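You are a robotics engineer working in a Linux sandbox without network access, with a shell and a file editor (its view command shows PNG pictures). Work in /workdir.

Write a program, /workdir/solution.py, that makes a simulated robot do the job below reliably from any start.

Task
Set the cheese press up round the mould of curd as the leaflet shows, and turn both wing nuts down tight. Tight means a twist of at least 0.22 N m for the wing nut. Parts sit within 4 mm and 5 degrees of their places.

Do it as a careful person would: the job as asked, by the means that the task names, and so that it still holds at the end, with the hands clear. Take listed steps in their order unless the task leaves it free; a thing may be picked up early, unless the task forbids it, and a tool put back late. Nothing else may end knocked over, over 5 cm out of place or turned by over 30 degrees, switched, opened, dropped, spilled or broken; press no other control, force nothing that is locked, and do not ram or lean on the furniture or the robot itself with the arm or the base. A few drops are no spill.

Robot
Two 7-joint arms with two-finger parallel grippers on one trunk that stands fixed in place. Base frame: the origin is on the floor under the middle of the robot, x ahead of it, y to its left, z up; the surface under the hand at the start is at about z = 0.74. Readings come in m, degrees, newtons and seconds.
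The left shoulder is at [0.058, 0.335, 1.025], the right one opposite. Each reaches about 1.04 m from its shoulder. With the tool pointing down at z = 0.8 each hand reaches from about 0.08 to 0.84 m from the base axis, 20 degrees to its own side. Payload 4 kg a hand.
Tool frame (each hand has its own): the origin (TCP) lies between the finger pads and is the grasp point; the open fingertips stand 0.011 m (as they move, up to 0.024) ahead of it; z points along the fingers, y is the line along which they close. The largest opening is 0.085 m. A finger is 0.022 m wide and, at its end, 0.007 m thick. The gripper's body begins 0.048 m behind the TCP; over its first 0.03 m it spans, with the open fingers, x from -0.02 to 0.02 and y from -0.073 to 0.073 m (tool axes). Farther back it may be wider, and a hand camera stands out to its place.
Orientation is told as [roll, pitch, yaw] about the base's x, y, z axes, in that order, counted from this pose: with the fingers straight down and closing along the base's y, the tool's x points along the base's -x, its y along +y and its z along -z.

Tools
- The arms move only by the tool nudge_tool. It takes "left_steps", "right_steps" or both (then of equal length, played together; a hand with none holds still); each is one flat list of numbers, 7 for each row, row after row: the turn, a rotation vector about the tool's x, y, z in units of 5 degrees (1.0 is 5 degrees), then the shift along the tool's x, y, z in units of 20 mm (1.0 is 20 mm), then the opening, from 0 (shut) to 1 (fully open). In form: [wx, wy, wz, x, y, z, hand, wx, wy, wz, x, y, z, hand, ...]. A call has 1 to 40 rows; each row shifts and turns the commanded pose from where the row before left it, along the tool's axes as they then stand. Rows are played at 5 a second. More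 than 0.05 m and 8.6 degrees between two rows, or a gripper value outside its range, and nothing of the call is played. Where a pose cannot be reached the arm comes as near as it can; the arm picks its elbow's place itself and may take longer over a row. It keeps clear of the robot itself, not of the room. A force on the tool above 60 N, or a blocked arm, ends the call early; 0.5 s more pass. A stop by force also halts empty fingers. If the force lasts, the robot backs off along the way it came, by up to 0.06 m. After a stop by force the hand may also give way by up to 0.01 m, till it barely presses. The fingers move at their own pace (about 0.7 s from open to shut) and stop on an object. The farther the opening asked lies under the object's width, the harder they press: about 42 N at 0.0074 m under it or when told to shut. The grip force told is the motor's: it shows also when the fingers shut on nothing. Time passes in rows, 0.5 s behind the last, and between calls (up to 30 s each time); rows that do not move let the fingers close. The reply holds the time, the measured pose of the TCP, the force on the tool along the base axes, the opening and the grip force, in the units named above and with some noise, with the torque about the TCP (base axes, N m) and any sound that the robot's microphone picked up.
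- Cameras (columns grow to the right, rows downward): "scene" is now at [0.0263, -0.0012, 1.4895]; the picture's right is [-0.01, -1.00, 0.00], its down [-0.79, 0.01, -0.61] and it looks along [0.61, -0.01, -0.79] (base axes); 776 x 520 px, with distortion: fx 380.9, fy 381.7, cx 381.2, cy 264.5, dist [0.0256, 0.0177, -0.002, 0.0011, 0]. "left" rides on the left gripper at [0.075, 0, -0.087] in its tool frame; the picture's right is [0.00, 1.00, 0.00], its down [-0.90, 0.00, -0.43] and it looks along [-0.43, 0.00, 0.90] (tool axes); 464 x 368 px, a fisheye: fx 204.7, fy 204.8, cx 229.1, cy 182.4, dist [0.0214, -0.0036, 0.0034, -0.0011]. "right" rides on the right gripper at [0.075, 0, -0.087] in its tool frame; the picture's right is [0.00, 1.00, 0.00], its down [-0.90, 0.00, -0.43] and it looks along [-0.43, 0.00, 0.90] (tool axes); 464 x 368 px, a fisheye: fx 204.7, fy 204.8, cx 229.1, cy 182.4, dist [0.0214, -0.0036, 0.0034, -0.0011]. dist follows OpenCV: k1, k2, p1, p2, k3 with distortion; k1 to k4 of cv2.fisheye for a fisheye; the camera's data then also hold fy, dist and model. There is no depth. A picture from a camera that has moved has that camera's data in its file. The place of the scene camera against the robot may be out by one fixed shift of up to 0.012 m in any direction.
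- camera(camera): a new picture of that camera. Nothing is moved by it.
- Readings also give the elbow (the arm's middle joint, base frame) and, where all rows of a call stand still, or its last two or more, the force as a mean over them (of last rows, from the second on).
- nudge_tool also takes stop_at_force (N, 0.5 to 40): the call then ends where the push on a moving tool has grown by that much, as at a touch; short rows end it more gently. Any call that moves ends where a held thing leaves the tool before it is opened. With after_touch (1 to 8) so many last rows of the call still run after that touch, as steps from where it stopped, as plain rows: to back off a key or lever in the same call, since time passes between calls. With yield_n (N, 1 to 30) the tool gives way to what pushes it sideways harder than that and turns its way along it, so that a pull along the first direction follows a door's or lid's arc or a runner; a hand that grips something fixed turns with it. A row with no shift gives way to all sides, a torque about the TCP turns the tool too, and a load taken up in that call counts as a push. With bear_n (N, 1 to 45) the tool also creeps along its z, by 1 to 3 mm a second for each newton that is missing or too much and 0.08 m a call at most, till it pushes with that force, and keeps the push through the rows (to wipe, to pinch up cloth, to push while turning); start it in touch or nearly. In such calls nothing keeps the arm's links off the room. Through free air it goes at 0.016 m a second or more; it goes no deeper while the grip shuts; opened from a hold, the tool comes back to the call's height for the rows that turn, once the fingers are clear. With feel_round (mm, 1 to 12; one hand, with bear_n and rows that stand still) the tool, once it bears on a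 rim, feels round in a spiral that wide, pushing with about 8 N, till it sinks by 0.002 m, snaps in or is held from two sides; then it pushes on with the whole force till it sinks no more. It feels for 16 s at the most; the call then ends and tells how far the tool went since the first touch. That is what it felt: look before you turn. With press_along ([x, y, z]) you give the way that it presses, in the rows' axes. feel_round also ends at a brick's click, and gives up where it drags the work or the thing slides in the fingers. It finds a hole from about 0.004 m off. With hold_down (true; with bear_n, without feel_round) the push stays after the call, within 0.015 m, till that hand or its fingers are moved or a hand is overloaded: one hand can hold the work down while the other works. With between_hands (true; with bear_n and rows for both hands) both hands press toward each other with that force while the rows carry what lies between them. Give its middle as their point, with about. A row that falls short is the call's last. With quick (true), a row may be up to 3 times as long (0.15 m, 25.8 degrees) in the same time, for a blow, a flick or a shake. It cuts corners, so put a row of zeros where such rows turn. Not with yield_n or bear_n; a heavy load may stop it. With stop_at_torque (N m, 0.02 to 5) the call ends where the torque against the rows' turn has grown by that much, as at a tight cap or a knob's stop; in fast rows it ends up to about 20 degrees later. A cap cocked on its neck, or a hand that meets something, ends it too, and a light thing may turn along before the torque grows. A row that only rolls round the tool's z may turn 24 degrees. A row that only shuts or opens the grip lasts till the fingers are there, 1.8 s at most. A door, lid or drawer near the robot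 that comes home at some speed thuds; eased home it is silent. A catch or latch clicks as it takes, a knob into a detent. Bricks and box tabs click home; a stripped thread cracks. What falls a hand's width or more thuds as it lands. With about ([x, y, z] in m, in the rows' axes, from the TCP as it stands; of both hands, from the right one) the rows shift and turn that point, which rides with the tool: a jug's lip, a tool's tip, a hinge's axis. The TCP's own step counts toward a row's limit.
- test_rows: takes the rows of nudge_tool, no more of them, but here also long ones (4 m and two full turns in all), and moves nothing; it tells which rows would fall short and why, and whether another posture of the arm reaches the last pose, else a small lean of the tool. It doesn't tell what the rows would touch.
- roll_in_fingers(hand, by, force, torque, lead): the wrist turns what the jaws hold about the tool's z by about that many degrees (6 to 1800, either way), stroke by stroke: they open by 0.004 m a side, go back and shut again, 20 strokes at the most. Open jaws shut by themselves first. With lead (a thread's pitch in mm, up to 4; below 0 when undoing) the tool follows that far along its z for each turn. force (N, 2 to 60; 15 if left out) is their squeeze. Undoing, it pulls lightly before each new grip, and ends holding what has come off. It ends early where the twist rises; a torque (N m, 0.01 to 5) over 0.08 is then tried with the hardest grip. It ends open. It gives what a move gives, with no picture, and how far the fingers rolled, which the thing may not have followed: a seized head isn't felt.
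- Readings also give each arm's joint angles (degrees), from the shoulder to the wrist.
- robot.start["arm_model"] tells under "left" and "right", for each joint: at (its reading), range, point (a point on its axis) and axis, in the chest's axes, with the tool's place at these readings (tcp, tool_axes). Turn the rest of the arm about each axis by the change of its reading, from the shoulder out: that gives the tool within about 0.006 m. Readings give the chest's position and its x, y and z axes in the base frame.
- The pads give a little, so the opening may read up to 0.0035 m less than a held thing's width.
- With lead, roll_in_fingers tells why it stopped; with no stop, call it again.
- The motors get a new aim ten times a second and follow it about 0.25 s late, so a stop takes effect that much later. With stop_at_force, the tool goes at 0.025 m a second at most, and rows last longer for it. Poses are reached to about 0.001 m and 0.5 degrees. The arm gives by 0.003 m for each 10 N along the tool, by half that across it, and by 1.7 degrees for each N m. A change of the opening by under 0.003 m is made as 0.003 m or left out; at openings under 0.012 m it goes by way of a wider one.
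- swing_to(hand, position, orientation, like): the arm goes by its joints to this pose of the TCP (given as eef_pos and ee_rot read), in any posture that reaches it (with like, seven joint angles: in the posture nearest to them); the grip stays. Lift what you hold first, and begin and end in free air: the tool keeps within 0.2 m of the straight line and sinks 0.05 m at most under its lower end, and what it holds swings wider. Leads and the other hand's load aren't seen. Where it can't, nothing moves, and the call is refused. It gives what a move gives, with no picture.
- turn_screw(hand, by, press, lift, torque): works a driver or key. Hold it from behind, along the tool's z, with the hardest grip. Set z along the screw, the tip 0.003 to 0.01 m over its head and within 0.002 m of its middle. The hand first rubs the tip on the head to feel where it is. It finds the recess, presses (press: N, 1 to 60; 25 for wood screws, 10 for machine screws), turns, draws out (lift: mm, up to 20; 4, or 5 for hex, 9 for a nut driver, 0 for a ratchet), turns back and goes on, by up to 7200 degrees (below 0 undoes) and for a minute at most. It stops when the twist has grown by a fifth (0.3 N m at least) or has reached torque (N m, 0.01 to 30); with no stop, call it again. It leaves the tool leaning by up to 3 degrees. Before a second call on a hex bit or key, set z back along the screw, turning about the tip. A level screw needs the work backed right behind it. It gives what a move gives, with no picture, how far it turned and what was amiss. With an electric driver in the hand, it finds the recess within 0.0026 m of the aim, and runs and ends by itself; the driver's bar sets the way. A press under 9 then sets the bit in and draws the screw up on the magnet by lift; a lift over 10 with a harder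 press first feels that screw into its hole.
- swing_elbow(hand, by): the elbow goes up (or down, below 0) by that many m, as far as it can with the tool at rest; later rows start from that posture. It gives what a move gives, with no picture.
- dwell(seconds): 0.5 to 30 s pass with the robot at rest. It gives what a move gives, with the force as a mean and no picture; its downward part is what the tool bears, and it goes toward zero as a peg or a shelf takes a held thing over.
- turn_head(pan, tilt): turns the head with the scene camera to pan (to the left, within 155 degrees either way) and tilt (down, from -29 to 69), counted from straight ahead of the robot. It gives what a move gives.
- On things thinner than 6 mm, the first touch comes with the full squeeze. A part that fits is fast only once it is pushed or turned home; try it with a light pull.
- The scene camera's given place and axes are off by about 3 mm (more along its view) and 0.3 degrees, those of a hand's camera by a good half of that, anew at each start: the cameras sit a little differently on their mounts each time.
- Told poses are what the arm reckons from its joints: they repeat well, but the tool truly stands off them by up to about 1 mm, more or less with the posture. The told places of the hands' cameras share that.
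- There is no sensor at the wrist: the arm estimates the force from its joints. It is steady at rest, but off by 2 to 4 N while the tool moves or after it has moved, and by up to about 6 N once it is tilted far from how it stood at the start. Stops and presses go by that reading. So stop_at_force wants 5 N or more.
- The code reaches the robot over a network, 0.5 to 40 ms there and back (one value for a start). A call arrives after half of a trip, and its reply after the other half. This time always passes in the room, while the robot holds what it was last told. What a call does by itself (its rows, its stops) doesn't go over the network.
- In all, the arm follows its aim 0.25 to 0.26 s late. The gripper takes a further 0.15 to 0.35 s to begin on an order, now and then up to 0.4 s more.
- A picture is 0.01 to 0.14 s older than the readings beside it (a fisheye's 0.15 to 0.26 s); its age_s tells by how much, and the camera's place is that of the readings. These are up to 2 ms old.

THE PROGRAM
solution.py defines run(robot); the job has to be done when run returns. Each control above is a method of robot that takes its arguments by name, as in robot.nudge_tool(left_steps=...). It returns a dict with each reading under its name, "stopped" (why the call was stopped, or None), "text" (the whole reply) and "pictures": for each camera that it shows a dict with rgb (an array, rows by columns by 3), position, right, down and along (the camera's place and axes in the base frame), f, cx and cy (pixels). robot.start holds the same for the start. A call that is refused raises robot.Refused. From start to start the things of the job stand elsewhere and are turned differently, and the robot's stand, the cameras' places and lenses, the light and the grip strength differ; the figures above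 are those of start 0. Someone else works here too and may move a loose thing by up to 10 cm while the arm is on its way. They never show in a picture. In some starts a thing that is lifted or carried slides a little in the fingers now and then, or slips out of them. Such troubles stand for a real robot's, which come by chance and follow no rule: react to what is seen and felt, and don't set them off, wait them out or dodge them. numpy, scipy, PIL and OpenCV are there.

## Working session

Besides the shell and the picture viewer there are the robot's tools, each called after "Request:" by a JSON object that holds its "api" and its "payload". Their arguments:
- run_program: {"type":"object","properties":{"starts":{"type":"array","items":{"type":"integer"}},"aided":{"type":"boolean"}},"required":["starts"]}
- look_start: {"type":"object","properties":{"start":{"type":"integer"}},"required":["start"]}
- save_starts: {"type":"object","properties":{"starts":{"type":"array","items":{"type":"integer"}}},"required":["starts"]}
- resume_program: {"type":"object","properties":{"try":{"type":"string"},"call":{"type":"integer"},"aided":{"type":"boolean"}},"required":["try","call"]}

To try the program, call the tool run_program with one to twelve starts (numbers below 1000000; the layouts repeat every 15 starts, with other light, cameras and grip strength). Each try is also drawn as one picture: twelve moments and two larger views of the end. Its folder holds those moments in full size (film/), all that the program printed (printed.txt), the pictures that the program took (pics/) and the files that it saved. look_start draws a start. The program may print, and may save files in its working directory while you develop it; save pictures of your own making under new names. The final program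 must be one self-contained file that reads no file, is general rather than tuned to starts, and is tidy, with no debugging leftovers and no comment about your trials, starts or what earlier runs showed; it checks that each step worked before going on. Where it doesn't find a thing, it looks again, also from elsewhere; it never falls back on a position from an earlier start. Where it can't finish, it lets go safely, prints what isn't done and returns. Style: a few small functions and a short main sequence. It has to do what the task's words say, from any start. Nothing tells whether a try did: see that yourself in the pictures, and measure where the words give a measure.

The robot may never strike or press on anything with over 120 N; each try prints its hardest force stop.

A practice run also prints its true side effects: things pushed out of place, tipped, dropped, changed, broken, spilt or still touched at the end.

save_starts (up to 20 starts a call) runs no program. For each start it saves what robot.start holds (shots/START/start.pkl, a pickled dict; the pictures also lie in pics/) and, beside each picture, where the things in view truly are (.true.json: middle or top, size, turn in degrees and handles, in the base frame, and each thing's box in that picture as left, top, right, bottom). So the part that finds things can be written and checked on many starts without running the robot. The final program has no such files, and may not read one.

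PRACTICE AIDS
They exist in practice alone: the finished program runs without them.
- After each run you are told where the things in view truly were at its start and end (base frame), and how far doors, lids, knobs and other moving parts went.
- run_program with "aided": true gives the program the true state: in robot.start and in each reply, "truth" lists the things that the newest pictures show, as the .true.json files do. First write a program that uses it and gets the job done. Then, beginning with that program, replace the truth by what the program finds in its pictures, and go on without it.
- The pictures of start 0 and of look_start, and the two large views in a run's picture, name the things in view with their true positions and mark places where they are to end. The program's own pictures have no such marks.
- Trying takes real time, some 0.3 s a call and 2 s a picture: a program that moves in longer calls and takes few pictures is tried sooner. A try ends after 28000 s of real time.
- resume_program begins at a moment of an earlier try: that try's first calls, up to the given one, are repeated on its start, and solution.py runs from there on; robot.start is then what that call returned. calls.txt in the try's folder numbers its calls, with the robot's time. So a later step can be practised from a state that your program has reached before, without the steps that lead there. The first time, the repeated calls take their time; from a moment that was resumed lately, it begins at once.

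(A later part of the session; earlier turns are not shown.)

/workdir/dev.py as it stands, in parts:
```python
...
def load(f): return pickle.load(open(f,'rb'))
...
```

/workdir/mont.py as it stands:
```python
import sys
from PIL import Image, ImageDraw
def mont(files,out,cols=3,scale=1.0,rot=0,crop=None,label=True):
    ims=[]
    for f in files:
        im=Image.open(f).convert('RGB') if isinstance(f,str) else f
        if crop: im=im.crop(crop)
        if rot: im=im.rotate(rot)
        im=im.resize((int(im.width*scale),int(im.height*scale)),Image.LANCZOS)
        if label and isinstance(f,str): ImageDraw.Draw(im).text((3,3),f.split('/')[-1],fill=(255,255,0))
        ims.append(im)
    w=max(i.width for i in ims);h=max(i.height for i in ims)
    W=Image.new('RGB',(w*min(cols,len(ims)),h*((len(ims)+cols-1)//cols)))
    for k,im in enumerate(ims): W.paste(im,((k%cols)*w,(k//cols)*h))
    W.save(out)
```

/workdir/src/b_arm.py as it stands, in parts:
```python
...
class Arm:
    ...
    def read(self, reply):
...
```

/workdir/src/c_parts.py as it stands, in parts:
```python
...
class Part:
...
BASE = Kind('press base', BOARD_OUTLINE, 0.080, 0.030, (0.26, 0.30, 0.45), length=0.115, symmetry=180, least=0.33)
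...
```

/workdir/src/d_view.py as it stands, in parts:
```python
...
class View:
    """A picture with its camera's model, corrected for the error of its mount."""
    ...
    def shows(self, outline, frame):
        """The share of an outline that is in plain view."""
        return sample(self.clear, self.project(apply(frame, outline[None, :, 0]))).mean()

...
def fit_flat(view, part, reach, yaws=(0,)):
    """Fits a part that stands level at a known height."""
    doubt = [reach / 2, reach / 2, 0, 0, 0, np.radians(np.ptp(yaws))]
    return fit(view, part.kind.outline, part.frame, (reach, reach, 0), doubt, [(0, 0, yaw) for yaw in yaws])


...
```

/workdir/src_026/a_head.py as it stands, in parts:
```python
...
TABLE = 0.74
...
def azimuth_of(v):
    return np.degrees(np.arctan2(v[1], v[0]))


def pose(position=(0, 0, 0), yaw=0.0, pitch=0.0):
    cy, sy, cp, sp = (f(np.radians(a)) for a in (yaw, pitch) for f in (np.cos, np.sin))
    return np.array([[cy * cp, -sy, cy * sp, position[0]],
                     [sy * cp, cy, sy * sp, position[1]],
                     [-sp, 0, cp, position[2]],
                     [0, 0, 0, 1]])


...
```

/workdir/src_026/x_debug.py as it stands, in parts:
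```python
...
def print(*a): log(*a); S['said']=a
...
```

```bash
cd /workdir && cat src/c0_outline.py src/d_view.py src/e_find.py
```

```text
# ---------------------------------------------------------------- outlines
# An outline is an array of points, each with its tangent and the way that the surface beside it faces.

def ring(radius, z, outward=0.0, upward=1.0, x=0.0):
    out = level(np.linspace(0, 360, int(20 + 1200 * radius), endpoint=False))
    return np.stack([radius * out + [x, 0, z], np.cross(UP, out), outward * out + upward * UP], 1)


def path(corners, z, step=0.001, foot=False):
    """Straight edges from corner to corner, anticlockwise."""
    rows = []
    for a, b in zip(corners, corners[1:]):
        a, b = np.array([*a, z]), np.array([*b, z])
        count = int(np.ceil(np.linalg.norm(b - a) / step))
        face = np.cross(unit(b - a), UP) - 0.15 * UP if foot else UP
        rows += [(a + (b - a) * (k + 0.5) / count, unit(b - a), face) for k in range(count)]
    return np.array(rows)


def line(start, end, face, count):
    start, end = np.array(start), np.array(end)
    return np.array([(point, unit(end - start), face) for point in np.linspace(start, end, count + 2)[1:-1]])


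def rectangle(x, y, z, step, foot=False):
    return path([(x, y), (-x, y), (-x, -y), (x, -y), (x, y)], z, step, foot)


def drum(radius, height, *rings):
    return np.vstack([ring(radius, height), ring(radius, 0, 1, -0.0015 / height), *rings])


def cup(radius, inner, height):
    """Only those edges of a thin wall that stand against something else."""
    return np.vstack([ring(radius, height, -1, 0.0015 / height), ring(inner, height, 1, 0),
                      ring(radius, 0, 1, -0.0015 / height)])


def bar(width, height):
    return np.vstack([rectangle(0.1079, width / 2, height, 0.004), rectangle(0.1079, width / 2, 0, 0.004, foot=True),
                      ring(0.0051, height, x=ROD_SPAN), ring(0.0051, height, x=-ROD_SPAN)])


def mirrored(outline, signs):
    return np.vstack([outline, outline * signs])


def carried(outline, frame):
    outline = outline @ frame[:3, :3].T
    outline[:, 0] += frame[:3, 3]
    return outline


WING = np.array([(-7.2, 8.3), (-5, 16), (4, 20.5), (11, 19), (11, 12.5), (1.5, 8.3)]) / 1000
LYING_NUT_OUTLINE = mirrored(np.vstack([path(WING, 0.0103), path([(-0.011, 0.008), (-0.011, 0)], 0.014),
                                        path([(0.0005, 0.007), (0.0005, 0)], 0.014)]), [1, -1, 1])
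NUT_FOOT = carried(np.vstack([ring(0.008, 0), ring(0.0045, 0)]), pose([-0.011, 0, 0], 0, -90))
TIPPED_NUT_OUTLINE = carried(np.vstack([mirrored(path(WING, 0.002), [1, -1, 1]), NUT_FOOT]), pose(UP * 0.0074, 0, 33))
WING_EDGES = np.vstack([line((0.0083, 0.0018, 0.0125), (0.0125, 0.0018, 0.022), (-1, 0, 0.45), 6),
                        line((0.0125, 0.0018, 0.022), (0.019, 0.0018, 0.022), UP, 7),
                        line((0.019, 0.0018, 0.022), (0.0205, 0.0018, 0.015), (1, 0, 0.2), 3),
                        line((0.019, 0, 0.022), (0.019, 0.0018, 0.022), UP, 2)])
NUT_OUTLINE = np.vstack([ring(0.0077, 0.0115), ring(0.0046, 0.0115), ring(0.0044, 0, -1, 0.05),
                         mirrored(mirrored(WING_EDGES, [1, -1, 1]), [-1, 1, 1])])
COLLAR_OUTLINE = drum(0.0106, 0.009, ring(0.0046, 0, -1, 0.05), ring(0.0049, 0.009, 1, -0.05))
SPRING_OUTLINE = drum(0.009, 0.031, ring(0.0059, 0.031), ring(0.0059, 0.002, -1, -0.05))
COILS = [line((x, -0.006, 0.017), (x, 0.006, 0.017), UP, 6) for x in np.arange(-5, 6) * 0.0027]
LYING_SPRING_OUTLINE = np.vstack([rectangle(0.016, 0.009, 0.009, 0.0015), *COILS])
DISH_OUTLINE = np.vstack([ring(0.0638, 0.020), ring(0.0606, 0.020)])
BOARD_OUTLINE = rectangle(0.1145, 0.0795, BOARD - TABLE - 0.002, 0.004)
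PAD_EDGES = np.array([[(9, 43, 11.4), (-11, 43, 11.4)], [(-11, 43, 10.4), (-11, 43, -21.6)],
                      [(11, 44, 9.4), (11, 44, -22.6)], [(11, 49.6, -0.6), (11, 49.6, -22.6)],
                      [(11, 44, -26.4), (11, 49.6, -26.4)], [(11, 43, 8), (11, 49.6, 8)]]) / 1000
OPEN_PADS_OUTLINE = mirrored(np.vstack([line(*edge, -UP, 16) for edge in PAD_EDGES]), [1, -1, 1])


# ---------------------------------------------------------------- pictures

class View:
    """A picture with its camera's model, corrected for the error of its mount."""

    def __init__(self, picture, tool=None, mount_error=None):
        self.picture, self.tool = picture, tool
        self.rgb = picture['rgb'].astype(np.float32)
        self.clear = np.ones(self.rgb.shape[:2], np.float32)
        self.mount(mount_error)

    def hide(self, points):
        """Leaves out the part of the picture that a convex thing covers."""
        blot(self.clear, self.project(points), 1)

    def without(self, parts):
        view = copy(self)
        view.clear = self.clear.copy()
        for part in parts:
            view.hide(bulk(part))
        return view

    def hide_hand(self, opening):
        y, z = opening / 2, fingertip(opening)
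        pad = [(y + 0.001, z), (y + 0.008, z), (y + 0.014, z - 0.012), (y + 0.016, z - 0.04), (y + 0.001, z - 0.04)]
        link = [(y + 0.002, z - 0.038), (y + 0.016, z - 0.032), (y + 0.03, z - 0.045), (0.07, -0.085), (0.006, -0.085)]
        body = [(0.0, -0.05), (0.04, -0.05), (0.06, -0.1), (0.0, -0.1)]
        for side in (1, -1):
            for half, corners in ((0.011, pad), (0.015, link), (0.018, body)):
                self.hide(apply(self.tool, [(x, side * y, z) for x in (-half, half) for y, z in corners]))
        rows, columns = np.indices(self.clear.shape)
        self.clear[np.hypot(columns - self.picture['cx'], rows - self.picture['cy']) > 1.07 * self.picture['f']] = 0

    def mount(self, error):
        left, _, right = np.linalg.svd([self.picture[axis] for axis in ('right', 'down', 'along')])
        self.axes, self.centre = left @ right, np.array(self.picture['position'])
        if error is not None:
            self.centre = self.centre + self.tool[:3, :3] @ error[:3]
            self.axes = Rotation.from_rotvec(self.tool[:3, :3] @ error[3:]).apply(self.axes)
        return self

    def project(self, points):
        p = self.picture
        x, y, z = np.moveaxis((points - self.centre) @ self.axes.T, -1, 0)
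        if p['model'] == 'fisheye':
            radius = np.hypot(x, y) + 1e-12
            angle = np.arctan2(radius, z)
            scale = angle * np.polyval([*p['dist'][::-1], 1], angle ** 2) / radius
            u, v = x * scale, y * scale
        else:
            k1, k2, p1, p2, k3 = p['dist']
            x, y = x / np.maximum(z, 1e-3), y / np.maximum(z, 1e-3)
            r2 = x * x + y * y
            scale = np.polyval([k3, k2, k1, 1], np.minimum(r2, 3))
            u = x * scale + 2 * p1 * x * y + p2 * (r2 + 2 * x * x)
            v = y * scale + 2 * p2 * x * y + p1 * (r2 + 2 * y * y)
        return np.stack([u * p['f'] + p['cx'], v * p['fy'] + p['cy']], -1) - 0.5

    @cached_property
    def edges(self):
        """The colour gradients' tensor at twice the picture's size, on a scale that ignores the exposure."""
        image = cv2.resize(np.sqrt(self.rgb + 8), None, fx=2, fy=2, interpolation=cv2.INTER_CUBIC)
        image = cv2.GaussianBlur(image / np.sqrt(np.percentile(self.rgb, 70) + 8), (0, 0), 1.2)
        gx, gy = (cv2.Sobel(image, cv2.CV_32F, *d, scale=0.25) for d in ((1, 0), (0, 1)))
        return np.stack([(gx * gx).mean(-1), (gx * gy).mean(-1), (gy * gy).mean(-1)], -1)

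    def edge_strength(self, pixels, normals):
        """How sharply the picture changes along the normals, less what it does across them."""
        xx, xy, yy = np.moveaxis(sample(self.edges, 2 * pixels + 0.5), -1, 0)
        along = xx * normals[..., 0] ** 2 + 2 * xy * normals[..., 0] * normals[..., 1] + yy * normals[..., 1] ** 2
        return np.maximum(np.sqrt(np.abs(along)) - np.sqrt(np.abs(xx + yy - along)), 0) * sample(self.clear, pixels)

    def trace(self, outline, frame):
        """The points of an outline that face the camera, and their normals in the picture."""
        points = apply(frame, outline[:, 0])
        tangents, faces = (outline[:, k] @ frame[:3, :3].T for k in (1, 2))
        shown = np.sum(faces * (self.centre - points), 1) > 0
        along = self.project(points + 1e-4 * tangents) - self.project(points)
        return outline[shown, 0], unit(along[shown, ::-1] * [1, -1])

    def match(self, outline, frame, shifts=np.zeros((1, 3))):
        """How well an outline lies on the picture's edges (0 to 1), for each of some small shifts."""
        points, normals = self.trace(outline, frame)
        pixels = self.project(apply(frame, points) + 1e-4 * np.eye(4, 3)[:, None])
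        pixels = np.float32(pixels[3] + np.tensordot(shifts, (pixels[:3] - pixels[3]) / 1e-4, 1))
        strength = self.edge_strength(pixels, np.float32(normals))
        seen = np.maximum(sample(self.clear, pixels).sum(1), 0.2 * len(points))
        return np.sum(strength / (strength + 0.04), 1) / seen

    def shows(self, outline, frame):
        """The share of an outline that is in plain view."""
        return sample(self.clear, self.project(apply(frame, outline[None, :, 0]))).mean()

    def nearest_edges(self, outline, frame, reach):
        """For the points of an outline: the edge found within reach pixels, and its weight."""
        points, normals = self.trace(outline, frame)
        pixels, steps = self.project(apply(frame, points)), np.arange(-reach, reach + 0.01, 0.125)
        strength = self.edge_strength(pixels[:, None] + steps[:, None] * normals[:, None], normals[:, None])
        peaks = np.zeros_like(strength)
        peaks[:, 1:-1] = strength[:, 1:-1] * (strength[:, 1:-1] >= np.maximum(strength[:, 2:], strength[:, :-2]))
        best = (peaks * np.exp(-(steps / reach) ** 2)).argmax(1)
        height = peaks[np.arange(len(best)), best]
        return points, normals, pixels + steps[best, None] * normals, height / (height + 0.04)


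def sample(image, pixels):
    pixels = np.clip(pixels, -9, 9999).astype(np.float32)
    return cv2.remap(image, pixels[..., 0], pixels[..., 1], cv2.INTER_LINEAR)


def blot(image, points, margin):
    hull = cv2.convexHull(np.int32(np.round(points)))
    cv2.fillConvexPoly(image, hull, 0.0)
    cv2.polylines(image, [hull], True, 0.0, 2 * margin)


def adjust(scene, doubt, start):
    """Least squares on edges. scene(x) gives a view, an outline and its frame; doubt is the usual size of each x."""
    doubt = np.array(doubt, float)
    x = np.divide(start, doubt, out=0 * doubt, where=doubt > 0)
    for reach in (2.0, 1.4, 1.0):
        view, outline, frame = scene(x * doubt)
        points, normals, edges, weights = view.nearest_edges(outline, frame, reach)

        def misfit(x):
            view, _, frame = scene(x * doubt)
            errors = weights * np.sum((view.project(apply(frame, points)) - edges) * normals, 1) / (0.2 * reach)
            return np.r_[softened(errors) / 2, 2 * softened(x / 2)]

        x = least_squares(misfit, x, max_nfev=15).x
    return x * doubt


def softened(errors):
    return np.sign(errors) * np.sqrt(np.log1p(errors ** 2))


def fit(view, outline, frame, reach, doubt, turns=((0, 0, 0),)):
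    """Lays an outline on the picture: within reach of a frame along its axes, and near one of some turns of it."""
    pixel = np.linalg.norm(frame[:3, 3] - view.centre) / view.picture['f']
    steps = pixel, pixel, 0.0015
    grids = [np.arange(-int(far / step), int(far / step) + 1) * step for far, step in zip(reach, steps)]
    shifts = np.stack(np.meshgrid(*grids), -1).reshape(-1, 3)
    changes = np.array([[*shift, *turn] for turn in np.radians(turns) for shift in shifts])
    matches = np.concatenate([view.match(outline, moved(frame, [0, 0, 0, *turn]), shifts @ frame[:3, :3].T)
                              for turn in np.radians(turns)])
    unlikely = np.sum(softened(changes / (np.array(doubt) + 1e-9) / 2) ** 2, 1)
    start = changes[(matches - 0.02 * unlikely).argmax()]
    frame = moved(frame, adjust(lambda x: (view, outline, moved(frame, x)), doubt, start))
    return frame, view.match(outline, frame)[0]


def fit_flat(view, part, reach, yaws=(0,)):
    """Fits a part that stands level at a known height."""
    doubt = [reach / 2, reach / 2, 0, 0, 0, np.radians(np.ptp(yaws))]
    return fit(view, part.kind.outline, part.frame, (reach, reach, 0), doubt, [(0, 0, yaw) for yaw in yaws])


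def fit_held(view, kind, hold):
    """Fits a part in the fingers, where it may have slid, swung or drooped."""
    grip = apply(hold, [0, 0, 0.016])
    outline = kind.outline - [grip, [0, 0, 0], [0, 0, 0]]
    droops = (-4, -2, 0, 2, 4) if abs(grip[1]) > 0.02 else (0,)
    yaws = (-10, -5, 0, 5, 10) if kind is NUT else (0,)
    doubt = [0.0015, 0.0004, 0.0006, 0.006 * len(droops), 0.012, 0.008 * len(yaws) * (kind.length > 0)]
    frame, match = fit(view, outline, view.tool @ np.linalg.inv(hold) @ pose(grip), (0.008, 0.001, 0.008), doubt,
                       list(product(droops, (-9, -6, -3, 0, 3, 6, 9), yaws)))
    return frame @ pose(-grip), match


def mount_error_of(picture, tool):
    """How far a hand's camera sits off its told place, from where it sees the open finger pads."""
    view = View(picture, tool)
    shifts = np.mgrid[-5:5.1:0.5, -5:5.1:0.5, -7:7.1:1].reshape(3, -1).T / 1000
    rough = np.r_[-shifts[view.match(OPEN_PADS_OUTLINE, tool, shifts @ tool[:3, :3].T).argmax()], 0, 0, 0]
    return rough + adjust(lambda x: (view.mount(rough + x), OPEN_PADS_OUTLINE, tool), [0.002] * 6, np.zeros(6))


# ---------------------------------------------------------------- finding things

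CELL = 0.0025
CELLS = np.dstack(np.meshgrid(np.arange(0.2, 1.2, CELL), np.arange(-0.75, 0.75, CELL), [TABLE], indexing='ij'))


def likeness(tint, nominal):
    """How like a nominal tint the tints are (0 to 1); they may well be paler or deeper."""
    hue, spread = np.array(nominal[:2]), 0.05 + 0.25 * np.hypot(*nominal[:2])
    depth = np.clip(tint[..., :2] @ hue / (hue @ hue), 0.75, 1.25)
    off = (np.sum((tint[..., :2] - depth[..., None] * hue) ** 2, -1) / spread ** 2
           + ((tint[..., 2] - nominal[2]) / (0.3 + 2.2 * spread)) ** 2)
    return 1 / (1 + off ** 2)


def commonest(colours):
    """The middle of those colours that share the commonest hue."""
    logs = np.log(colours[::len(colours) // 500 + 1])
    alike = np.linalg.norm(np.diff(logs)[:, None] - np.diff(logs), axis=-1) < 0.06
    return np.exp(np.median(logs[alike[alike.sum(1).argmax()]], 0))


def blurred(image, metres):
    return cv2.GaussianBlur(np.float32(image), (0, 0), metres / CELL)


def mean_under(shape, image):
    return cv2.filter2D(np.float32(image), -1, np.float32(shape / shape.sum()), borderType=cv2.BORDER_CONSTANT)


class Chart:
    """What a view shows of the table, laid out flat, in colours measured against the table's own."""

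    def __init__(self, view, table, known):
        self.view = view
        near = np.linalg.norm(CELLS[..., :2] - view.centre[:2], axis=-1) < 1.7 * (view.centre[2] - TABLE)
        window = ndimage.find_objects(near.astype(int))[0]
        self.cells = CELLS[window]
        self.seen = np.float32(near[window] & (sample(view.clear, view.project(self.cells)) > 0.9))
        for part in known:
            self.claim(part)
        self.table_colour = commonest(self.colours(0)[(self.seen > 0) & table[window]])
        self.flat = self.tint(0.005)
        self.bare = (np.linalg.norm(self.flat[..., :2], axis=-1) < 0.1) & (abs(self.flat[..., 2] + 0.3) < 0.75)

    def colours(self, height):
        return blurred(sample(self.view.rgb, self.view.project(self.cells + UP * height)), 0.0015) + 6

    def tint(self, height):
        r, g, b = np.moveaxis(np.log(self.colours(height) / self.table_colour), -1, 0)
        return np.dstack([r - g, g - b, (r + g + b) / 3])

    def claim(self, part):
        """Leaves out as much of the table as a known part covers."""
        rays = bulk(part) - self.view.centre
        ends = self.view.centre + rays * ((TABLE + 0.005 - self.view.centre[2]) / np.minimum(rays[:, 2:], -0.02))
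        blot(self.seen, (ends - self.cells[0, 0])[:, 1::-1] / CELL, 3)

    def tall_things(self, base):
        """Large bright things behind the press, such as the leaflet, as posts that rise away from their edges."""
        offset = self.cells - base[:3, 3]
        covered = ~self.bare & (self.flat[..., 2] > -0.6) & (self.seen > 0) & (offset[..., 0] > 0.08)
        depth = ndimage.distance_transform_edt(ndimage.binary_fill_holes(blurred(covered, 0.008) > 0.45)) * CELL
        depth *= ndimage.maximum_filter(depth, 25) > 0.02
        chosen = ((depth > 0) & (depth < 0.12) & (abs(offset[..., 1]) < SIDE_ROOM))[::6, ::6]
        places, depth = self.cells[::6, ::6][chosen], depth[::6, ::6][chosen]
        return np.column_stack([places[:, :2], 0.008 + 0 * depth, np.minimum(TABLE + 0.04 + 4 * depth, TABLE + 0.27)])

    def spots(self, kind):
        """The likeliest places for a kind: its colour within its shape, and bare table all round."""
        if kind.tint:
            alike, plain = likeness(self.tint(kind.height / 2), kind.tint), self.bare
        else:
            contrast = blurred(np.hypot(*np.gradient(self.flat[..., 2])) * self.seen, 0.005)
            grey = np.linalg.norm(blurred(self.flat, 0.004)[..., :2] - 0.04, axis=-1) < 0.12
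            alike, plain = grey * np.clip(contrast / 0.05 - 0.3, 0, 1), self.bare & (contrast < 0.05)
        alike, plain = alike * self.seen, np.where(self.seen, plain, 0.7)
        long = kind.length > 0.05
        radius, margin = kind.radius if long or kind.tint else 0.016, 0.012 + 0.5 * kind.height
        reach = int((np.hypot(kind.length, radius) + margin) / CELL) + 4
        x, y = np.mgrid[-reach:reach + 1, -reach:reach + 1] * CELL
        yaws, scores = np.arange(0, 180, 6 if long else 180), []
        for c, s, _ in level(yaws):
            out = (np.maximum(abs(c * x + s * y) - kind.length, abs(c * y - s * x) - radius) if long
                   else np.hypot(x, y) - radius)
            scores.append(mean_under(out < 0, alike) * mean_under(abs(out - margin) < 0.005, plain))
        score, turn = np.max(scores, 0), np.argmax(scores, 0)
        smooth = blurred(score, kind.height / 4)
        peaks = np.argwhere((smooth == ndimage.maximum_filter(smooth, 21)) & (score > 0.15))
        found = [Part(kind, pose(self.cells[i, j], yaws[turn[i, j]]), score[i, j]) for i, j in peaks]
        return sorted(found, key=lambda part: -part.score)[:2]

    def examine(self, spot):
        """Lays the outline on a spot; the score then tells of both colour and shape."""
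        parts = []
        for part in ways_to_lie(spot):
            kind = part.kind
            yaws = np.arange(-9, 10, 1.5) if kind.length > 0.05 else np.arange(0, max(kind.symmetry - 15, 1), 10)
            frame, match = fit_flat(self.view, part, 0.009 + kind.height / 5 + kind.length / 7, yaws)
            in_view = min(1, self.view.shows(kind.outline, frame) / 0.6)
            parts.append(Part(kind, frame, part.score * match * in_view * np.sqrt(spot.score)))
        return max(parts, key=lambda part: part.score)


def ways_to_lie(spot):
    """How a part may lie on a spot: as it should, on its side, or for a bar with one end propped up."""
    kind = spot.kind
    ways = [Part(way, spot.frame) for way in (kind, *LYING.get(kind, ()))]
    if kind in (WOOD_BAR, METAL_BAR):
        ways += [Part(kind, spot.frame @ pose(UP * kind.length * np.sin(np.radians(abs(pitch))), 0, pitch), 0.85)
                 for pitch in (-13, -9, -5, 5, 9, 13)]
    return ways


def find(charts, kind, expected=None):
    """The best sighting of a kind, or None. One that lies where it is expected counts for more."""
    parts = [chart.examine(spot) for chart in charts for spot in chart.spots(kind)]
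    for part in parts:
        part.score += 0.15 * bool(expected and np.linalg.norm(part.place - expected.place) < 0.015)
    return max((part for part in parts if part.score > kind.least), key=lambda part: part.score, default=None)
```

```bash
cd /workdir && cat tcand.py tplan.py tbase.py src/x_debug.py sub.py; ls runs | tail -20
```

```text
exec(open('dev.py').read())
import sys
for run,f in ((108,'v043'),(110,'v047')):
    d=load(glob.glob(f'runs/030_start{run}/{f}*')[0]); W=bench_of(d)
    class R: start=pickle.load(open(f'shots/{run%15}/start.pkl','rb'))
    W.arms=[Arm(R,'left'),Arm(R,'right')]
    sc=View(R.start['pictures']['scene']); fs=sorted(glob.glob(f'runs/015_start{run%15+15}/v*.pkl')); W.clutter=W.chart(view_of(fs[0])[0],W.press()).tall_things(W.base)
    p=max([q for q in W.loose if q.kind.name=='wing nut'],key=lambda q:q.place[0]); O=W.obstacles(p); print(run,p.place,len(W.clutter)); out=[]
    for a in W.arms:
      for k in [p.kind]+fetching(p.kind):
        for h,l in holds(k):
            t=p.frame@h; c=end_cost(a,k,h,p.frame,k.width+k.gap,O); po=a.best_posture(t)[1]
            if c<120:
                G=[f@k.stood for f in spins(pose(p.place),15)] if k.stood is not None else W.handy_places(O)
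                put=min(end_cost(a,k,h,g,k.width+.008,O) for g in G); co=a.coordinates(t)
                out.append((round(c+l+put),a.name,'stand' if k.stood is not None else k.heading,f'h {co[3]:.0f} tilt {co[4]:.0f} take {c:.0f} posture {po:.0f} put {put:.0f}'))
    for o in sorted(out,key=lambda o:o[0])[:9]: print('  ',*o)
exec(open('dev.py').read())
import json,sys
for s in range(15):
    T={}
    for f in glob.glob(f'shots/{s}/pics/*.true.json'):
        d=json.load(open(f)); L=d if isinstance(d,list) else d.get('things',d)
        for t in L: T[(t['name'],tuple(t['centre']))]=t
    T=list(T.values())
    if s==5: T.append(dict(name='cheese press base',centre=[.71,-.05,0],yaw=-90))
    class R: start=pickle.load(open(f'shots/{s}/start.pkl','rb'))
    W=Bench(R); b=[t for t in T if t['name']=='cheese press base'][0]; W.base=pose([*b['centre'][:2],TABLE],b['yaw']); W.loose=[p for p in map(to_part,T) if p]
    out=[]; t0=time.time()
    for kind in ORDER:
        while (ps:=[p for p in W.loose if p.kind.name==kind.name]):
            p=ps[-1]
            try: pl=W.plan(p)
            except Trouble: out.append(kind.name[-4:]+' NONE'); continue
            c=pl.arm.coordinates(pl.source@pl.hold); d=pl.arm.coordinates(pl.goal@pl.hold)
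            out.append(f"{kind.name[-3:]}{'L'*(p.kind is LYING_NUT)} {pl.arm.name[0]}{pl.cost:.0f}/{c[4]:.0f}")
            W.loose.remove(p)
            if pl.kind is not kind: W.loose.append(left_in(pl.goal,p,kind))
            else: W.placed.append(Part(kind,np.linalg.inv(W.base)@pl.goal))
    f=[fork_pose(W,p) for p in W.placed if p.kind is NUT]
    print(s,round(time.time()-t0),W.base[:2,3],round(b['yaw']),' | '.join(out),[(a.name[0],round(np.degrees(np.arccos(-m[2,2])))) for a,m in f])
import glob,pickle,re,sys,numpy as np
for r in sys.argv[1:]:
    last=None; print('==',r)
    for f in sorted(glob.glob(f'runs/{r}/v*.pkl')):
        d=pickle.load(open(f,'rb')); B=[t for t in d['truth'] or [] if t['name']=='cheese press base']
        if B:
            c=(*B[0]['centre'][:2],B[0]['yaw'])
            if c!=last: print(f.split('/')[-1],c)
            last=c
    last={}
    for l in open(f'runs/{r}/log.txt'):
        m=re.search(r'nut \[([-\d.]+), ([-\d.]+),',l)
        if m and ('stroke' in l or 'twist' in l):
            p=np.array([float(m.group(1)),float(m.group(2))]); k=min(last,key=lambda k:abs(k-p[1]),default=None)
            if k is None or abs(k-p[1])>0.05: last[p[1]]=p; print('first',l.strip()[:130]); continue
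            if abs(last[k]-p).max()>0.0015: print(l.strip()[:130]); last[k]=p

import time
import inspect as _insp
_look=Arm.look; _fit=fit; _find=find; _install=install; _lower=Arm.lower; _twist=twist; _plan=Bench.plan; _turn=turn_nut; _read=Arm.read; _run=run; _stroke=stroke
S=dict(kind='',truth=[],bench=None,log=[],t=0)
LIMIT=3200
def log(*a): S['log'].append(f"{S['t']:.0f} "+' '.join(map(str,a))); open('log.txt','w').write('\n'.join(S['log'])+'\n')
def read(self,reply):
    S['t']=reply.get('time_s',0)
    if reply.get('truth'): S['last']=reply['truth']
    for l in reply.get('text','').split('\n'):
        if any(w in l.lower() for w in ('thud','crack','click','sound','heard')): log('SOUND',l[:200])
    if reply['stopped'] and 'force on the tool changed' not in reply['stopped'] and 'torque grew' not in reply['stopped'] and 'sank and' not in reply['stopped']: log('STOP',reply['stopped'][:60],reply[self.name+'_eef_pos'])
    r=_read(self,reply)
    if S['t']>LIMIT and not S.get('out'): S['out']=1; raise Lost('DEV TIME LIMIT')
    return r
Arm.read=read
def look(self):
    self.rest(); r=self.robot.camera(camera=self.name); N[0]+=1; fr=_insp.stack()[1]; L=fr.frame.f_locals; b=S['bench']
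    S['truth']=r.get('truth') or []; plan=L.get('plan'); part=L.get('part')
    pickle.dump(dict(pic=r['pictures'][self.name],tool=self.pose,w=self.width,side=self.name,truth=r.get('truth'),mount=self.mount_error,base=b.base,kind=(plan or part) and (plan or part).kind.name,
        hold=plan and plan.hold,goal=plan and plan.goal,source=plan.source if plan else part and part.frame,placed=[(p.kind.name,p.frame) for p in b.placed],loose=[(p.kind.name,p.kind in UPR,p.frame) for p in b.loose]),open(f"v{N[0]:03d}_{S['kind']}_{fr.function}.pkl",'wb'))
    view=View(r['pictures'][self.name],self.pose,self.mount_error); view.hide_hand(self.width); return view
Arm.look=look
def vs_truth(kind,frame):
    if kind is ROD:
        B=[t for t in S['truth'] if t['name']==TN[BASE]]
        if not B: return ''
        B=pose(B[0]['centre'],B[0]['yaw']); d=min((frame[:2,3]-apply(B,[x,0,0])[:2] for x in (ROD_SPAN,-ROD_SPAN)),key=np.linalg.norm); return f'err {np.round(d*1000,1)}'
    L=[t for t in S['truth'] if t['name']==TN[kind]]
    if not L: return ''
    c=apply(frame,[0,0,0.098 if kind is BASE else kind.height/2]); t=min(L,key=lambda t:np.linalg.norm(c-t['centre']))
    return f"err {np.round((c-t['centre'])*1000,1)} truetilt {t['tilt']}{'R' if kind.name=='wing nut' and t['tilt']==90 and t['foot_top_z'][1]>0.7595 else ''}"+(f" yaw {(azimuth_of(frame[:,0])-t['yaw']+90)%180-90:.1f}" if kind.length else '')
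def say_fit(who,view,kind,frame,f,m):
    log(f"   v{N[0]} {who} {kind.name} m {m:.2f} vis {view.shows(kind.outline,f):.2f} moved {np.round((f-frame)[:3,3]*1000,1)} tilt {np.degrees(np.arccos(min(1,f[2,2]))):.1f}",vs_truth(kind,f))
_flat=fit_flat; _held=fit_held
def fit(view,outline,frame,*a,**k):
    f,m=_fit(view,outline,frame,*a,**k)
    if outline is ROD.outline: say_fit('tip',view,ROD,frame,f,m)
    return f,m
def fit_flat(view,part,*a,**k):
    f,m=_flat(view,part,*a,**k); who=_insp.stack()[1].function
    if who!='examine': say_fit(who,view,part.kind,part.frame,f,m)
    return f,m
def fit_held(view,kind,hold):
    f,m=_held(view,kind,hold); say_fit('held',view,kind,view.tool@np.linalg.inv(hold),f,m); return f,m
def find(charts,kind,e=None):
    p=_find(charts,kind,e); log(f'   v{N[0]} find',kind.name,p and f"{'lying' if p.kind in UPR else ''} {p.score:.2f} {np.round(p.place[:2],3)} {vs_truth(p.kind,p.frame) if len(charts)==1 else ''}"); return p
def plan(self,part):
    p=_plan(self,part); a=p.arm; c,d=a.coordinates(p.source@p.hold),a.coordinates(p.goal@p.hold)
    log(f"plan {p.kind.name} {a.name} cost {p.cost:.0f} from {np.round(c[:2],2)} h {c[3]:.0f} tilt {c[4]:.0f} to {np.round(d[:2],2)} h {d[3]:.0f} tilt {d[4]:.0f}"); return p
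Bench.plan=plan
def lower(self,h):
    r=_lower(self,h); log(f'   lower {_insp.stack()[1].function} short {r*1000:.1f} F {self.force} w {self.width} xy {np.round(self.pose[:2,3]*1000,1)}'); return r
Arm.lower=lower
def install(bench,kind):
    S['bench']=bench; S['kind']=kind.name.split()[-1]; _install(bench,kind); log('PLACED',kind.name,np.round(bench.placed[-1].place*1000,1))
def nut_truth(arm):
    L=[t for t in S.get('last',[]) if t['name']=='wing nut']
    if not L: return ''
    t=min(L,key=lambda t:np.linalg.norm(t['centre']-arm.pose[:3,3])); return f"nut {t['centre']} {t['yaw']} hand {azimuth_of(arm.pose[:,0]):.0f}"
def twist(arm,tool):
    w=arm.width; r=_twist(arm,tool); log(f'   twist {r:.2f} w {w}',nut_truth(arm)); return r
_feel=Arm.feel_round
def feel_round(self):
    p=self.pose[:3,3]; _feel(self); log('   feel',np.round((self.pose[:3,3]-p)*1000,1),(self.reply['stopped'] or '')[30:110])
Arm.feel_round=feel_round
def stroke(arm,start,quick):
    r=_stroke(arm,start,quick); log('   stroke',quick,r,f'{turned(arm.aim,start):.0f} F {arm.force}',nut_truth(arm)); return r
def turn_nut(bench,nut,quick):
    a,m=fork_pose(bench,nut); log('turn',a.name,f'lean {np.degrees(np.arccos(-m[2,2])):.0f}')
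    r=_turn(bench,nut,quick); log('turned',quick,round(r)); return r
_passes=Arm.passes
def passes(self,stops,obstacles):
    r=_passes(self,stops,obstacles); log(f'   low way {stops[-1][0][2]-TABLE:.3f} stops {len(stops)} {r}'); return r
Arm.passes=passes
_print=print
def print(*a): log(*a); S['said']=a
def run(robot):
    _run(robot); log('cpu',round(time.process_time())); _print('t',S['t'],*S['said'])
def sub(f,a,b):
    f='/workdir/src/'+f+'.py'; s=open(f).read(); assert s.count(a)==1,(f,a,s.count(a)); open(f,'w').write(s.replace(a,b))
def between(f,a,b,new):
    f='/workdir/src/'+f+'.py'; s=open(f).read(); i=s.index(a); j=s.index(b,i) if b else len(s); open(f,'w').write(s[:i]+new+s[j:])
027_start5
028_start0
028_start1
029_start100
029_start101
029_start102
029_start103
029_start104
029_start105
029_start106
029_start107
029_start108
029_start109
029_start110
029_start111
030_start105
030_start108
030_start110
031_start0
031_start3
```

```bash
cd /workdir && grep -n -E "plan|Trying|PLACED|lower pick_up|STOP" runs/030_start110/log.txt | tail -50; python3 tcand.py; cat dev.py
```

```text
141:607 plan brass collar right cost 0 from [ 0.61 -0.49] h -75 tilt 25 to [ 0.71 -0.14] h 90 tilt 25
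143:630    lower pick_up short -0.1 F [-0.7 -0.9 -0.1] w 0.0411 xy [ 604.5 -488. ]
153:663 PLACED brass collar [-86.9  -0.4 174. ]
155:680 plan wing nut left cost 45 from [0.84 0.03] h -71 tilt 55 to [0.57 0.18] h 75 tilt 55
156:699    lower pick_up short 5.3 F [-1.7 -0.6  2.4] w 0.0432 xy [839.1  33.2]
157:699 Trying again: something is in the way beside the wing nut.
159:711 plan wing nut left cost 30 from [0.84 0.03] h -70 tilt 40 to [0.7  0.21] h -102 tilt 40
160:727    lower pick_up short -0.0 F [-3.3 -0.8  2.1] w 0.0432 xy [840.9  28.8]
161:736 Trying again: the fingers missed the wing nut.
163:743 plan wing nut left cost 21 from [0.84 0.02] h -65 tilt 40 to [0.7  0.21] h -102 tilt 40
164:758    lower pick_up short -0.0 F [-0.8 -0.3  2.6] w 0.0435 xy [835.8  23.6]
165:767 Trying again: the fingers missed the wing nut.
167:774 plan wing nut left cost 28 from [0.83 0.02] h -58 tilt 40 to [0.7  0.21] h -102 tilt 40
168:789    lower pick_up short 0.5 F [-1.6  0.7  2.1] w 0.0432 xy [828.5  20.9]
169:799 Trying again: the fingers missed the wing nut.
171:805 plan wing nut left cost 42 from [0.82 0.02] h -57 tilt 40 to [0.7  0.21] h -102 tilt 40
172:820    lower pick_up short 5.7 F [-0.8  0.1  5.7] w 0.0432 xy [824.7  17.7]
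173:820 Trying again: something is in the way beside the wing nut.
175:830 plan wing nut left cost 42 from [0.82 0.02] h -57 tilt 40 to [0.7  0.21] h -102 tilt 40
176:845    lower pick_up short 5.9 F [0.  2.2 5.8] w 0.0429 xy [824.2  18.5]
177:845 Trying again: something is in the way beside the wing nut.
179:856 plan wing nut left cost 42 from [0.82 0.02] h -57 tilt 40 to [0.7  0.21] h -102 tilt 40
180:872    lower pick_up short 5.5 F [1.6 2.9 6.4] w 0.0435 xy [824.1  18.6]
181:872 Trying again: something is in the way beside the wing nut.
183:882 plan wing nut left cost 43 from [0.82 0.02] h -56 tilt 40 to [0.7  0.21] h -102 tilt 40
184:899    lower pick_up short 5.6 F [-0.7 -1.5  8.1] w 0.0435 xy [823.2  18.4]
185:899 Trying again: something is in the way beside the wing nut.
187:910 plan wing nut left cost 43 from [0.82 0.02] h -57 tilt 40 to [0.7  0.21] h -102 tilt 40
188:925    lower pick_up short 3.4 F [ 0.2 -0.1  4.1] w 0.0435 xy [824.1  17.2]
189:925 Trying again: something is in the way beside the wing nut.
191:935 plan wing nut left cost 42 from [0.82 0.02] h -57 tilt 40 to [0.7  0.21] h -102 tilt 40
192:949    lower pick_up short 2.0 F [-0.2  0.2  2.6] w 0.0432 xy [823.   18.6]
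198:989 plan wing nut left cost 4 from [0.69 0.21] h -188 tilt -30 to [0.69 0.19] h 60 tilt 60
199:1013    lower pick_up short -0.8 F [-1.3  0.5  1.5] w 0.0588 xy [685.2 205.2]
203:1050 plan wing nut left cost 0 from [0.69 0.21] h -30 tilt 20 to [0.71 0.04] h -75 tilt 20
205:1064 plan wing nut left cost 0 from [0.69 0.21] h -47 tilt 20 to [0.71 0.04] h -75 tilt 20
207:1080    lower pick_up short 0.1 F [-1.8  0.   0.2] w 0.0363 xy [690.7 208.8]
217:1102 PLACED wing nut [ 88.5   0.2 190. ]
219:1119 plan wing nut right cost 0 from [ 0.65 -0.38] h -20 tilt -0 to [ 0.57 -0.3 ] h 4 tilt -0
220:1134    lower pick_up short 0.5 F [0.7 1.7 0.3] w 0.066 xy [ 648.6 -378.5]
221:1140 STOP stopped in row 3 (right hand): the held thing left the tool; [0.6483, -0.3787, 0.8019]
222:1140 Trying again: the right arm was stopped in row 3 (right hand): the held thing left the tool; the commanded pose is now the measured one.
224:1151 plan wing nut right cost 0 from [ 0.66 -0.38] h 16 tilt -0 to [ 0.57 -0.3 ] h 4 tilt -0
225:1170    lower pick_up short 0.6 F [ 1.8 -0.2 -0.8] w 0.066 xy [ 657.8 -379.3]
229:1196 plan wing nut right cost 4 from [ 0.58 -0.3 ] h 1 tilt -30 to [ 0.57 -0.28] h -90 tilt 60
230:1213    lower pick_up short -0.6 F [2.8 0.3 1. ] w 0.0585 xy [ 579.3 -300.4]
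233:1240 plan wing nut right cost 1 from [ 0.57 -0.3 ] h -0 tilt 10 to [ 0.71 -0.14] h -44 tilt 10
235:1252 plan wing nut right cost 1 from [ 0.57 -0.3 ] h 22 tilt 10 to [ 0.71 -0.14] h -44 tilt 10
237:1268    lower pick_up short 0.2 F [1.6 0.3 2.1] w 0.0363 xy [ 566.7 -304.6]
249:1301 PLACED wing nut [-88.9   0.5 190. ]
108 [ 0.8399 -0.0417  0.74  ] 884
   11 right 90 h 40 tilt 25 take 2 posture 1 put 0
   11 right 90 h 40 tilt 40 take 0 posture 0 put 1
   12 left 0 h -50 tilt 40 take 0 posture 0 put 11
   20 right 90 h 40 tilt 55 take 3 posture 3 put 7
   23 left 0 h -50 tilt 55 take 10 posture 0 put 11
   33598 left stand h -50 tilt 40 take 0 posture 0 put 33596
110 [0.843  0.0183 0.74  ] 452
   26 right 180 h 19 tilt 25 take 24 posture 9 put 1
   73 left 90 h -71 tilt 55 take 60 posture 1 put 2
   83 left 90 h -71 tilt 40 take 73 posture 69 put 1
   382 right stand h 19 tilt 25 take 24 posture 9 put 355
import glob,pickle,time
exec(''.join(open(f'/workdir/src/{n}.py').read() for n in ('a_head','b_arm','c0_outline','c_parts','d_view','e_find','f_bench','g_work','h_nuts','x_lib')))
from PIL import Image, ImageDraw
from mont import mont
def load(f): return pickle.load(open(f,'rb'))
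def draw(view,items,half=None,s=4,label='',size=300):
    uv=np.vstack([view.project(apply(fr,view.trace(o,fr)[0])) for o,fr in items[:1]])
    c=(uv.max(0)+uv.min(0))/2; h=half or (uv.max(0)-uv.min(0)).max()/2+10
    x0,y0=np.round(c-h).astype(int); n=int(2*h); s=size/n
    im=Image.fromarray(view.picture['rgb']).crop((x0,y0,x0+n,y0+n)).resize((size,size),Image.BICUBIC); d=ImageDraw.Draw(im)
    for (o,fr),col in zip(items,((255,0,0),(0,255,255),(255,255,0))):
        for u,v in (view.project(apply(fr,view.trace(o,fr)[0]))-[x0,y0]+0.5)*s: d.ellipse([u-1,v-1,u+1,v+1],fill=col)
    d.text((2,2),label,fill=(255,255,0)); return im
FLAT=[0.005,0.005,0,0,0,0.1]
def calib(views,base,tips=True):
    def scene(x):
        b=moved(base,np.r_[x[6:8],0,0,0,x[8]])
        return [(v.mount(x[:6]),BOARD_OUTLINE,b) for v in views]
    x=adjust(scene,[.002]*3+[.0005]*3+[.01,.01,.05])
    return x
class R: pass
_cal={}
def mount(run,side):
    s=int(run.split('start')[1].split('/')[0])
    if (s,side) not in _cal:
        r=R(); r.start=pickle.load(open(f'/workdir/shots/{s}/start.pkl','rb')); a=Arm(r,side); _cal[s,side]=mount_error_of(r.start['pictures'][side],a.pose)
    return _cal[s,side]
def view_of(f):
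    d=load(f)
    if d['pic']['model']!='fisheye': return View(d['pic']),d
    v=View(d['pic'],d['tool'],d['mount'] if 'mount' in d else mount(f,d['side'])); v.hide_hand(d['w']); return v,d
def ortho(v,c,z,half,n=500,g=0.6):
    s=np.linspace(half,-half,n); X,Y=np.meshgrid(s,s,indexing='ij')
    im=cv2.remap(v.rgb,*[a.astype('float32') for a in np.moveaxis(v.project(np.stack([X+c[0],Y+c[1],0*X+z],-1)),-1,0)],cv2.INTER_CUBIC)
    return Image.fromarray((255*np.clip(im/255,0,1)**g).astype('uint8'))
KN={k.name:k for k in KINDS}
def bench_of(d):
    b=Bench.__new__(Bench); b.base=d['base']; b.placed=[Part(KN[n],f) for n,f in d['placed']]; b.loose=[Part(LYING[KN[n]][0] if l else KN[n],f) for n,l,f in d['loose']]; b.clutter=np.zeros((0,4)); return b
def tag(f): return f.split('/')[1].replace('start','s')+' '+f.split('/')[2][:12]
```

```bash
cd /workdir && for s in 100 101 102 103 104 105 106 107 108 109 110 111; do echo == $s; cat runs/029_start$s/printed.txt; done; ls runs/029_start105 runs/029_start105/pics | head -100
```

```text
== 100
The press is set up and both wing nuts are tight.
== 101
Trying again: the left arm was stopped in row 6 (left hand): the held thing left the tool; the commanded pose is now the measured one.
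Trying again: the right arm was stopped in row 1 (right hand): the held thing left the tool; the commanded pose is now the measured one.
The press is set up and both wing nuts are tight.
== 102
The press is set up and both wing nuts are tight.
== 103
Trying again: the fingers missed the wing nut.
The press is set up and both wing nuts are tight.
== 104
Trying again: the right arm was stopped in row 5 (right hand): the held thing left the tool; the commanded pose is now the measured one.
Trying again: the pusher block does not go into its place.
The press is set up and both wing nuts are tight.
== 105
Trying again: the right arm was stopped in row 3 (right hand): the held thing left the tool; the commanded pose is now the measured one.
Trying again: the fingers missed the pressing disc.
The press is set up and both wing nuts are tight.
== 106
Trying again: the left arm was stopped on its way.
The press is set up and both wing nuts are tight.
== 107
Trying again: something is in the way beside the cheese mould.
The press is set up and both wing nuts are tight.
== 108
Trying again: the fingers missed the pusher block.
Trying again: the fingers missed the wing nut.
Trying again: the fingers missed the wing nut.
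Trying again: the fingers missed the wing nut.
Trying again: the fingers missed the wing nut.
Trying again: the fingers missed the wing nut.
Trying again: the fingers missed the wing nut.
Trying again: the fingers missed the wing nut.
Trying again: the fingers missed the wing nut.
Trying again: the fingers missed the wing nut.
Stopped because the fingers missed the wing nut. Not done: placing the wing nut, placing the wing nut, tightening the wing nuts.
== 109
The press is set up and both wing nuts are tight.
== 110
Trying again: the right arm was stopped in row 5 (right hand): the held thing left the tool; the commanded pose is now the measured one.
Trying again: the fingers missed the brass collar.
Trying again: something is in the way beside the wing nut.
Trying again: the fingers missed the wing nut.
Trying again: the fingers missed the wing nut.
Trying again: the right arm was stopped in row 3 (right hand): the held thing left the tool; the commanded pose is now the measured one.
Trying again: the fingers missed the wing nut.
The press is set up and both wing nuts are tight.
== 111
Trying again: the fingers missed the pusher block.
The press is set up and both wing nuts are tight.
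runs/029_start105:
calls.txt
film
film.png
pics
printed.txt
solution.py

runs/029_start105/pics:
000_left.json
000_left.png
000_right.json
000_right.png
000_scene.json
000_scene.png
014_scene.json
014_scene.png
019_left.json
019_left.png
026_right.json
026_right.png
036_left.json
036_left.png
049_left.json
049_left.png
053_left.json
053_left.png
067_left.json
067_left.png
077_right.json
077_right.png
091_right.json
091_right.png
102_right.json
102_right.png
105_right.json
105_right.png
116_right.json
116_right.png
126_left.json
126_left.png
137_left.json
137_left.png
144_left.json
144_left.png
154_left.json
154_left.png
157_left.json
157_left.png
168_left.json
168_left.png
177_right.json
177_right.png
187_right.json
187_right.png
190_right.json
190_right.png
203_right.json
203_right.png
209_right.json
209_right.png
219_right.json
219_right.png
222_right.json
222_right.png
235_right.json
235_right.png
241_right.json
241_right.png
252_right.json
252_right.png
255_right.json
255_right.png
268_right.json
268_right.png
276_left.json
276_left.png
287_left.json
287_left.png
290_left.json
290_left.png
300_left.json
300_left.png
307_right.json
307_right.png
317_right.json
317_right.png
320_right.json
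320_right.png
336_right.json
336_right.png
340_right.json
340_right.png
350_right.json
350_right.png
353_right.json
353_right.png
365_right.json
365_right.png
374_left.json
```

```bash
cd /workdir && cat runs/029_start105/pics/019_left.json; echo; sed -n 1,5p runs/029_start105/calls.txt | cut -c1-200; ls runs/029_start105/pics | grep png | tr '\n' ' '; cat shots/0/pics/000_scene.true.json | python3 -c "
import json,sys
d=json.load(sys.stdin); L=d if isinstance(d,list) else d.get('things',d)
print([t for t in L if 'base' in t['name']])"
```

```text
{"position": [0.5571, 0.2362, 1.1612], "right": [-0.001, -1.0, -0.0014], "down": [-0.9999, 0.001, 0.0105], "along": [-0.0105, 0.0014, -0.9999], "f": 204.7, "cx": 229.1, "cy": 182.4, "fy": 204.8, "dist": [0.0214, -0.0036, 0.0034, -0.0011], "model": "fisheye", "age_s": 0.206}
1 2.9 s swing_to
2 5.3 s swing_to
3 8.5 s swing_to
4 10.9 s swing_to
5 11.6 s nudge_tool
000_left.png 000_right.png 000_scene.png 014_scene.png 019_left.png 026_right.png 036_left.png 049_left.png 053_left.png 067_left.png 077_right.png 091_right.png 102_right.png 105_right.png 116_right.png 126_left.png 137_left.png 144_left.png 154_left.png 157_left.png 168_left.png 177_right.png 187_right.png 190_right.png 203_right.png 209_right.png 219_right.png 222_right.png 235_right.png 241_right.png 252_right.png 255_right.png 268_right.png 276_left.png 287_left.png 290_left.png 300_left.png 307_right.png 317_right.png 320_right.png 336_right.png 340_right.png 350_right.png 353_right.png 365_right.png 374_left.png 385_left.png 389_left.png 401_left.png 410_right.png 440_right.png 450_right.png 453_right.png 466_right.png 474_left.png 513_left.png 523_left.png 526_left.png 542_left.png 547_left.png 631_right.png 715_right.png 778_left.png 883_right.png [{'name': 'cheese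 press base', 'centre': [0.61, 0.0, 0.838], 'size': [0.23, 0.16, 0.196], 'yaw': -90.0, 'tilt': 0, 'foot_top_z': [0.74, 0.936], 'box': [327, 202, 427, 289]}]
```

```bash
cd /workdir && cat > tb2.py <<'E'
exec(open('dev.py').read())
import json,sys,re
run=sys.argv[1]; base=pose([float(sys.argv[2]),float(sys.argv[3]),TABLE],float(sys.argv[4]))
for f in sorted(glob.glob(f'runs/{run}/pics/*.png'),key=lambda f:int(f.split('/')[-1].split('_')[0])):
    if 'scene' in f or '/000' in f: continue
    p=json.load(open(f[:-3]+'json')); p['rgb']=np.array(Image.open(f).convert('RGB')); v=View(p)
    if v.shows(BASE.outline,base)<0.5: continue
    fr,m=fit_flat(v,Part(BASE,base),0.01,np.arange(-8,8.1))
    if m>0.4: print(f.split('/')[-1],np.round(fr[:2,3]*1000,1),round(azimuth_of(fr[:,0]),1),round(m,2))
E
python3 tb2.py 029_start105 0.61 0 -90 | tail -32; sed -n 545,900p runs/029_start105/calls.txt | awk '{print $1,$2,$4}' | tr '\n' ';' | cut -c1-1500
```

```text
157_left.png [608.8   1.7] -90.1 0.51
168_left.png [609.7   1.9] -90.3 0.75
187_right.png [609.3  -0.4] -89.8 0.5
190_right.png [609.3  -0.3] -89.8 0.61
203_right.png [609.7  -0.3] -89.9 0.73
222_right.png [610.   -0.7] -89.8 0.44
235_right.png [609.8  -1.3] -90.0 0.67
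252_right.png [610.2  -0.5] -89.5 0.4
268_right.png [609.6  -1. ] -89.8 0.68
287_left.png [613.3   0.9] -90.0 0.53
290_left.png [613.2   1. ] -90.2 0.51
300_left.png [613.3   1.2] -90.2 0.69
307_right.png [609.6  -1.2] -89.9 0.6
317_right.png [609.5  -0.3] -89.9 0.42
336_right.png [610.   -1.5] -90.0 0.65
340_right.png [608.6  -1. ] -89.7 0.6
365_right.png [609.9  -0.8] -89.9 0.66
385_left.png [613.4   1. ] -90.0 0.51
389_left.png [613.7   1. ] -90.1 0.49
401_left.png [612.9   0.9] -90.2 0.65
440_right.png [607.7   0.5] -89.8 0.42
450_right.png [609.3  -0.2] -89.8 0.68
453_right.png [609.2  -0.5] -90.0 0.66
466_right.png [609.4  -0.1] -89.8 0.66
523_left.png [613.3   0.9] -90.2 0.53
526_left.png [613.4   1. ] -90.2 0.51
542_left.png [613.5   1.2] -90.2 0.66
547_left.png [610.5   2.6] -90.1 0.41
631_right.png [600.9  -0.9] -90.0 0.42
715_right.png [603.1  -1.3] -89.9 0.4
778_left.png [610.5   2.6] -90.2 0.42
883_right.png [600.9  -3.6] -97.2 0.41
545 912.1 nudge_tool;546 913.4 nudge_tool;547 917.4 nudge_tool;548 918.7 nudge_tool;549 922.4 nudge_tool;550 923.1 nudge_tool;551 923.8 nudge_tool;552 924.5 nudge_tool;553 925.2 nudge_tool;554 926.5 nudge_tool;555 931.1 nudge_tool;556 933.2 nudge_tool;557 936.9 nudge_tool;558 937.6 nudge_tool;559 938.9 nudge_tool;560 942.8 nudge_tool;561 944.1 nudge_tool;562 947.9 nudge_tool;563 948.6 nudge_tool;564 949.3 nudge_tool;565 950.0 nudge_tool;566 951.1 nudge_tool;567 954.9 nudge_tool;568 956.2 nudge_tool;569 957.3 nudge_tool;570 958.0 nudge_tool;571 960.1 swing_to;572 962.7 swing_to;573 966.5 swing_to;574 967.2 nudge_tool;575 970.0 swing_to;576 972.7 swing_to;577 973.6 nudge_tool;578 974.7 dwell;579 974.7 camera;580 975.5 nudge_tool;581 977.0 nudge_tool;582 978.1 nudge_tool;583 978.8 nudge_tool;584 979.5 nudge_tool;585 980.2 nudge_tool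;586 981.9 nudge_tool;587 983.0 nudge_tool;588 986.0 nudge_tool;589 987.2 nudge_tool;590 991.2 nudge_tool;591 992.0 nudge_tool;592 993.3 nudge_tool;593 997.2 nudge_tool;594 998.5 nudge_tool;595 1002.2 nudge_tool;596 1002.9 nudge_tool;597 1004.2 nudge_tool;598 1008.0 nudge_tool;599 1009.4 nudge_tool;600 1013.1 nudge_tool;601 1013.8 nudge_tool;602 1014.5 nudge_tool;603 1015.2 nudge_tool;604 1015.9 nudge_tool;605 1017.2 nudge_tool;606 1021.0 nudge_tool;607 1022.4 nudge_tool;608 1026.1 nudge_tool;609 1026.8 nudge_tool;610 1027.5 nudge_tool;611 1028.2 nudge_tool;612 1028.9 nudge_tool;613 1030.2 nudge_tool;614 1034.0 nudge_tool;615 1035.3 nudge_tool;616 103
```

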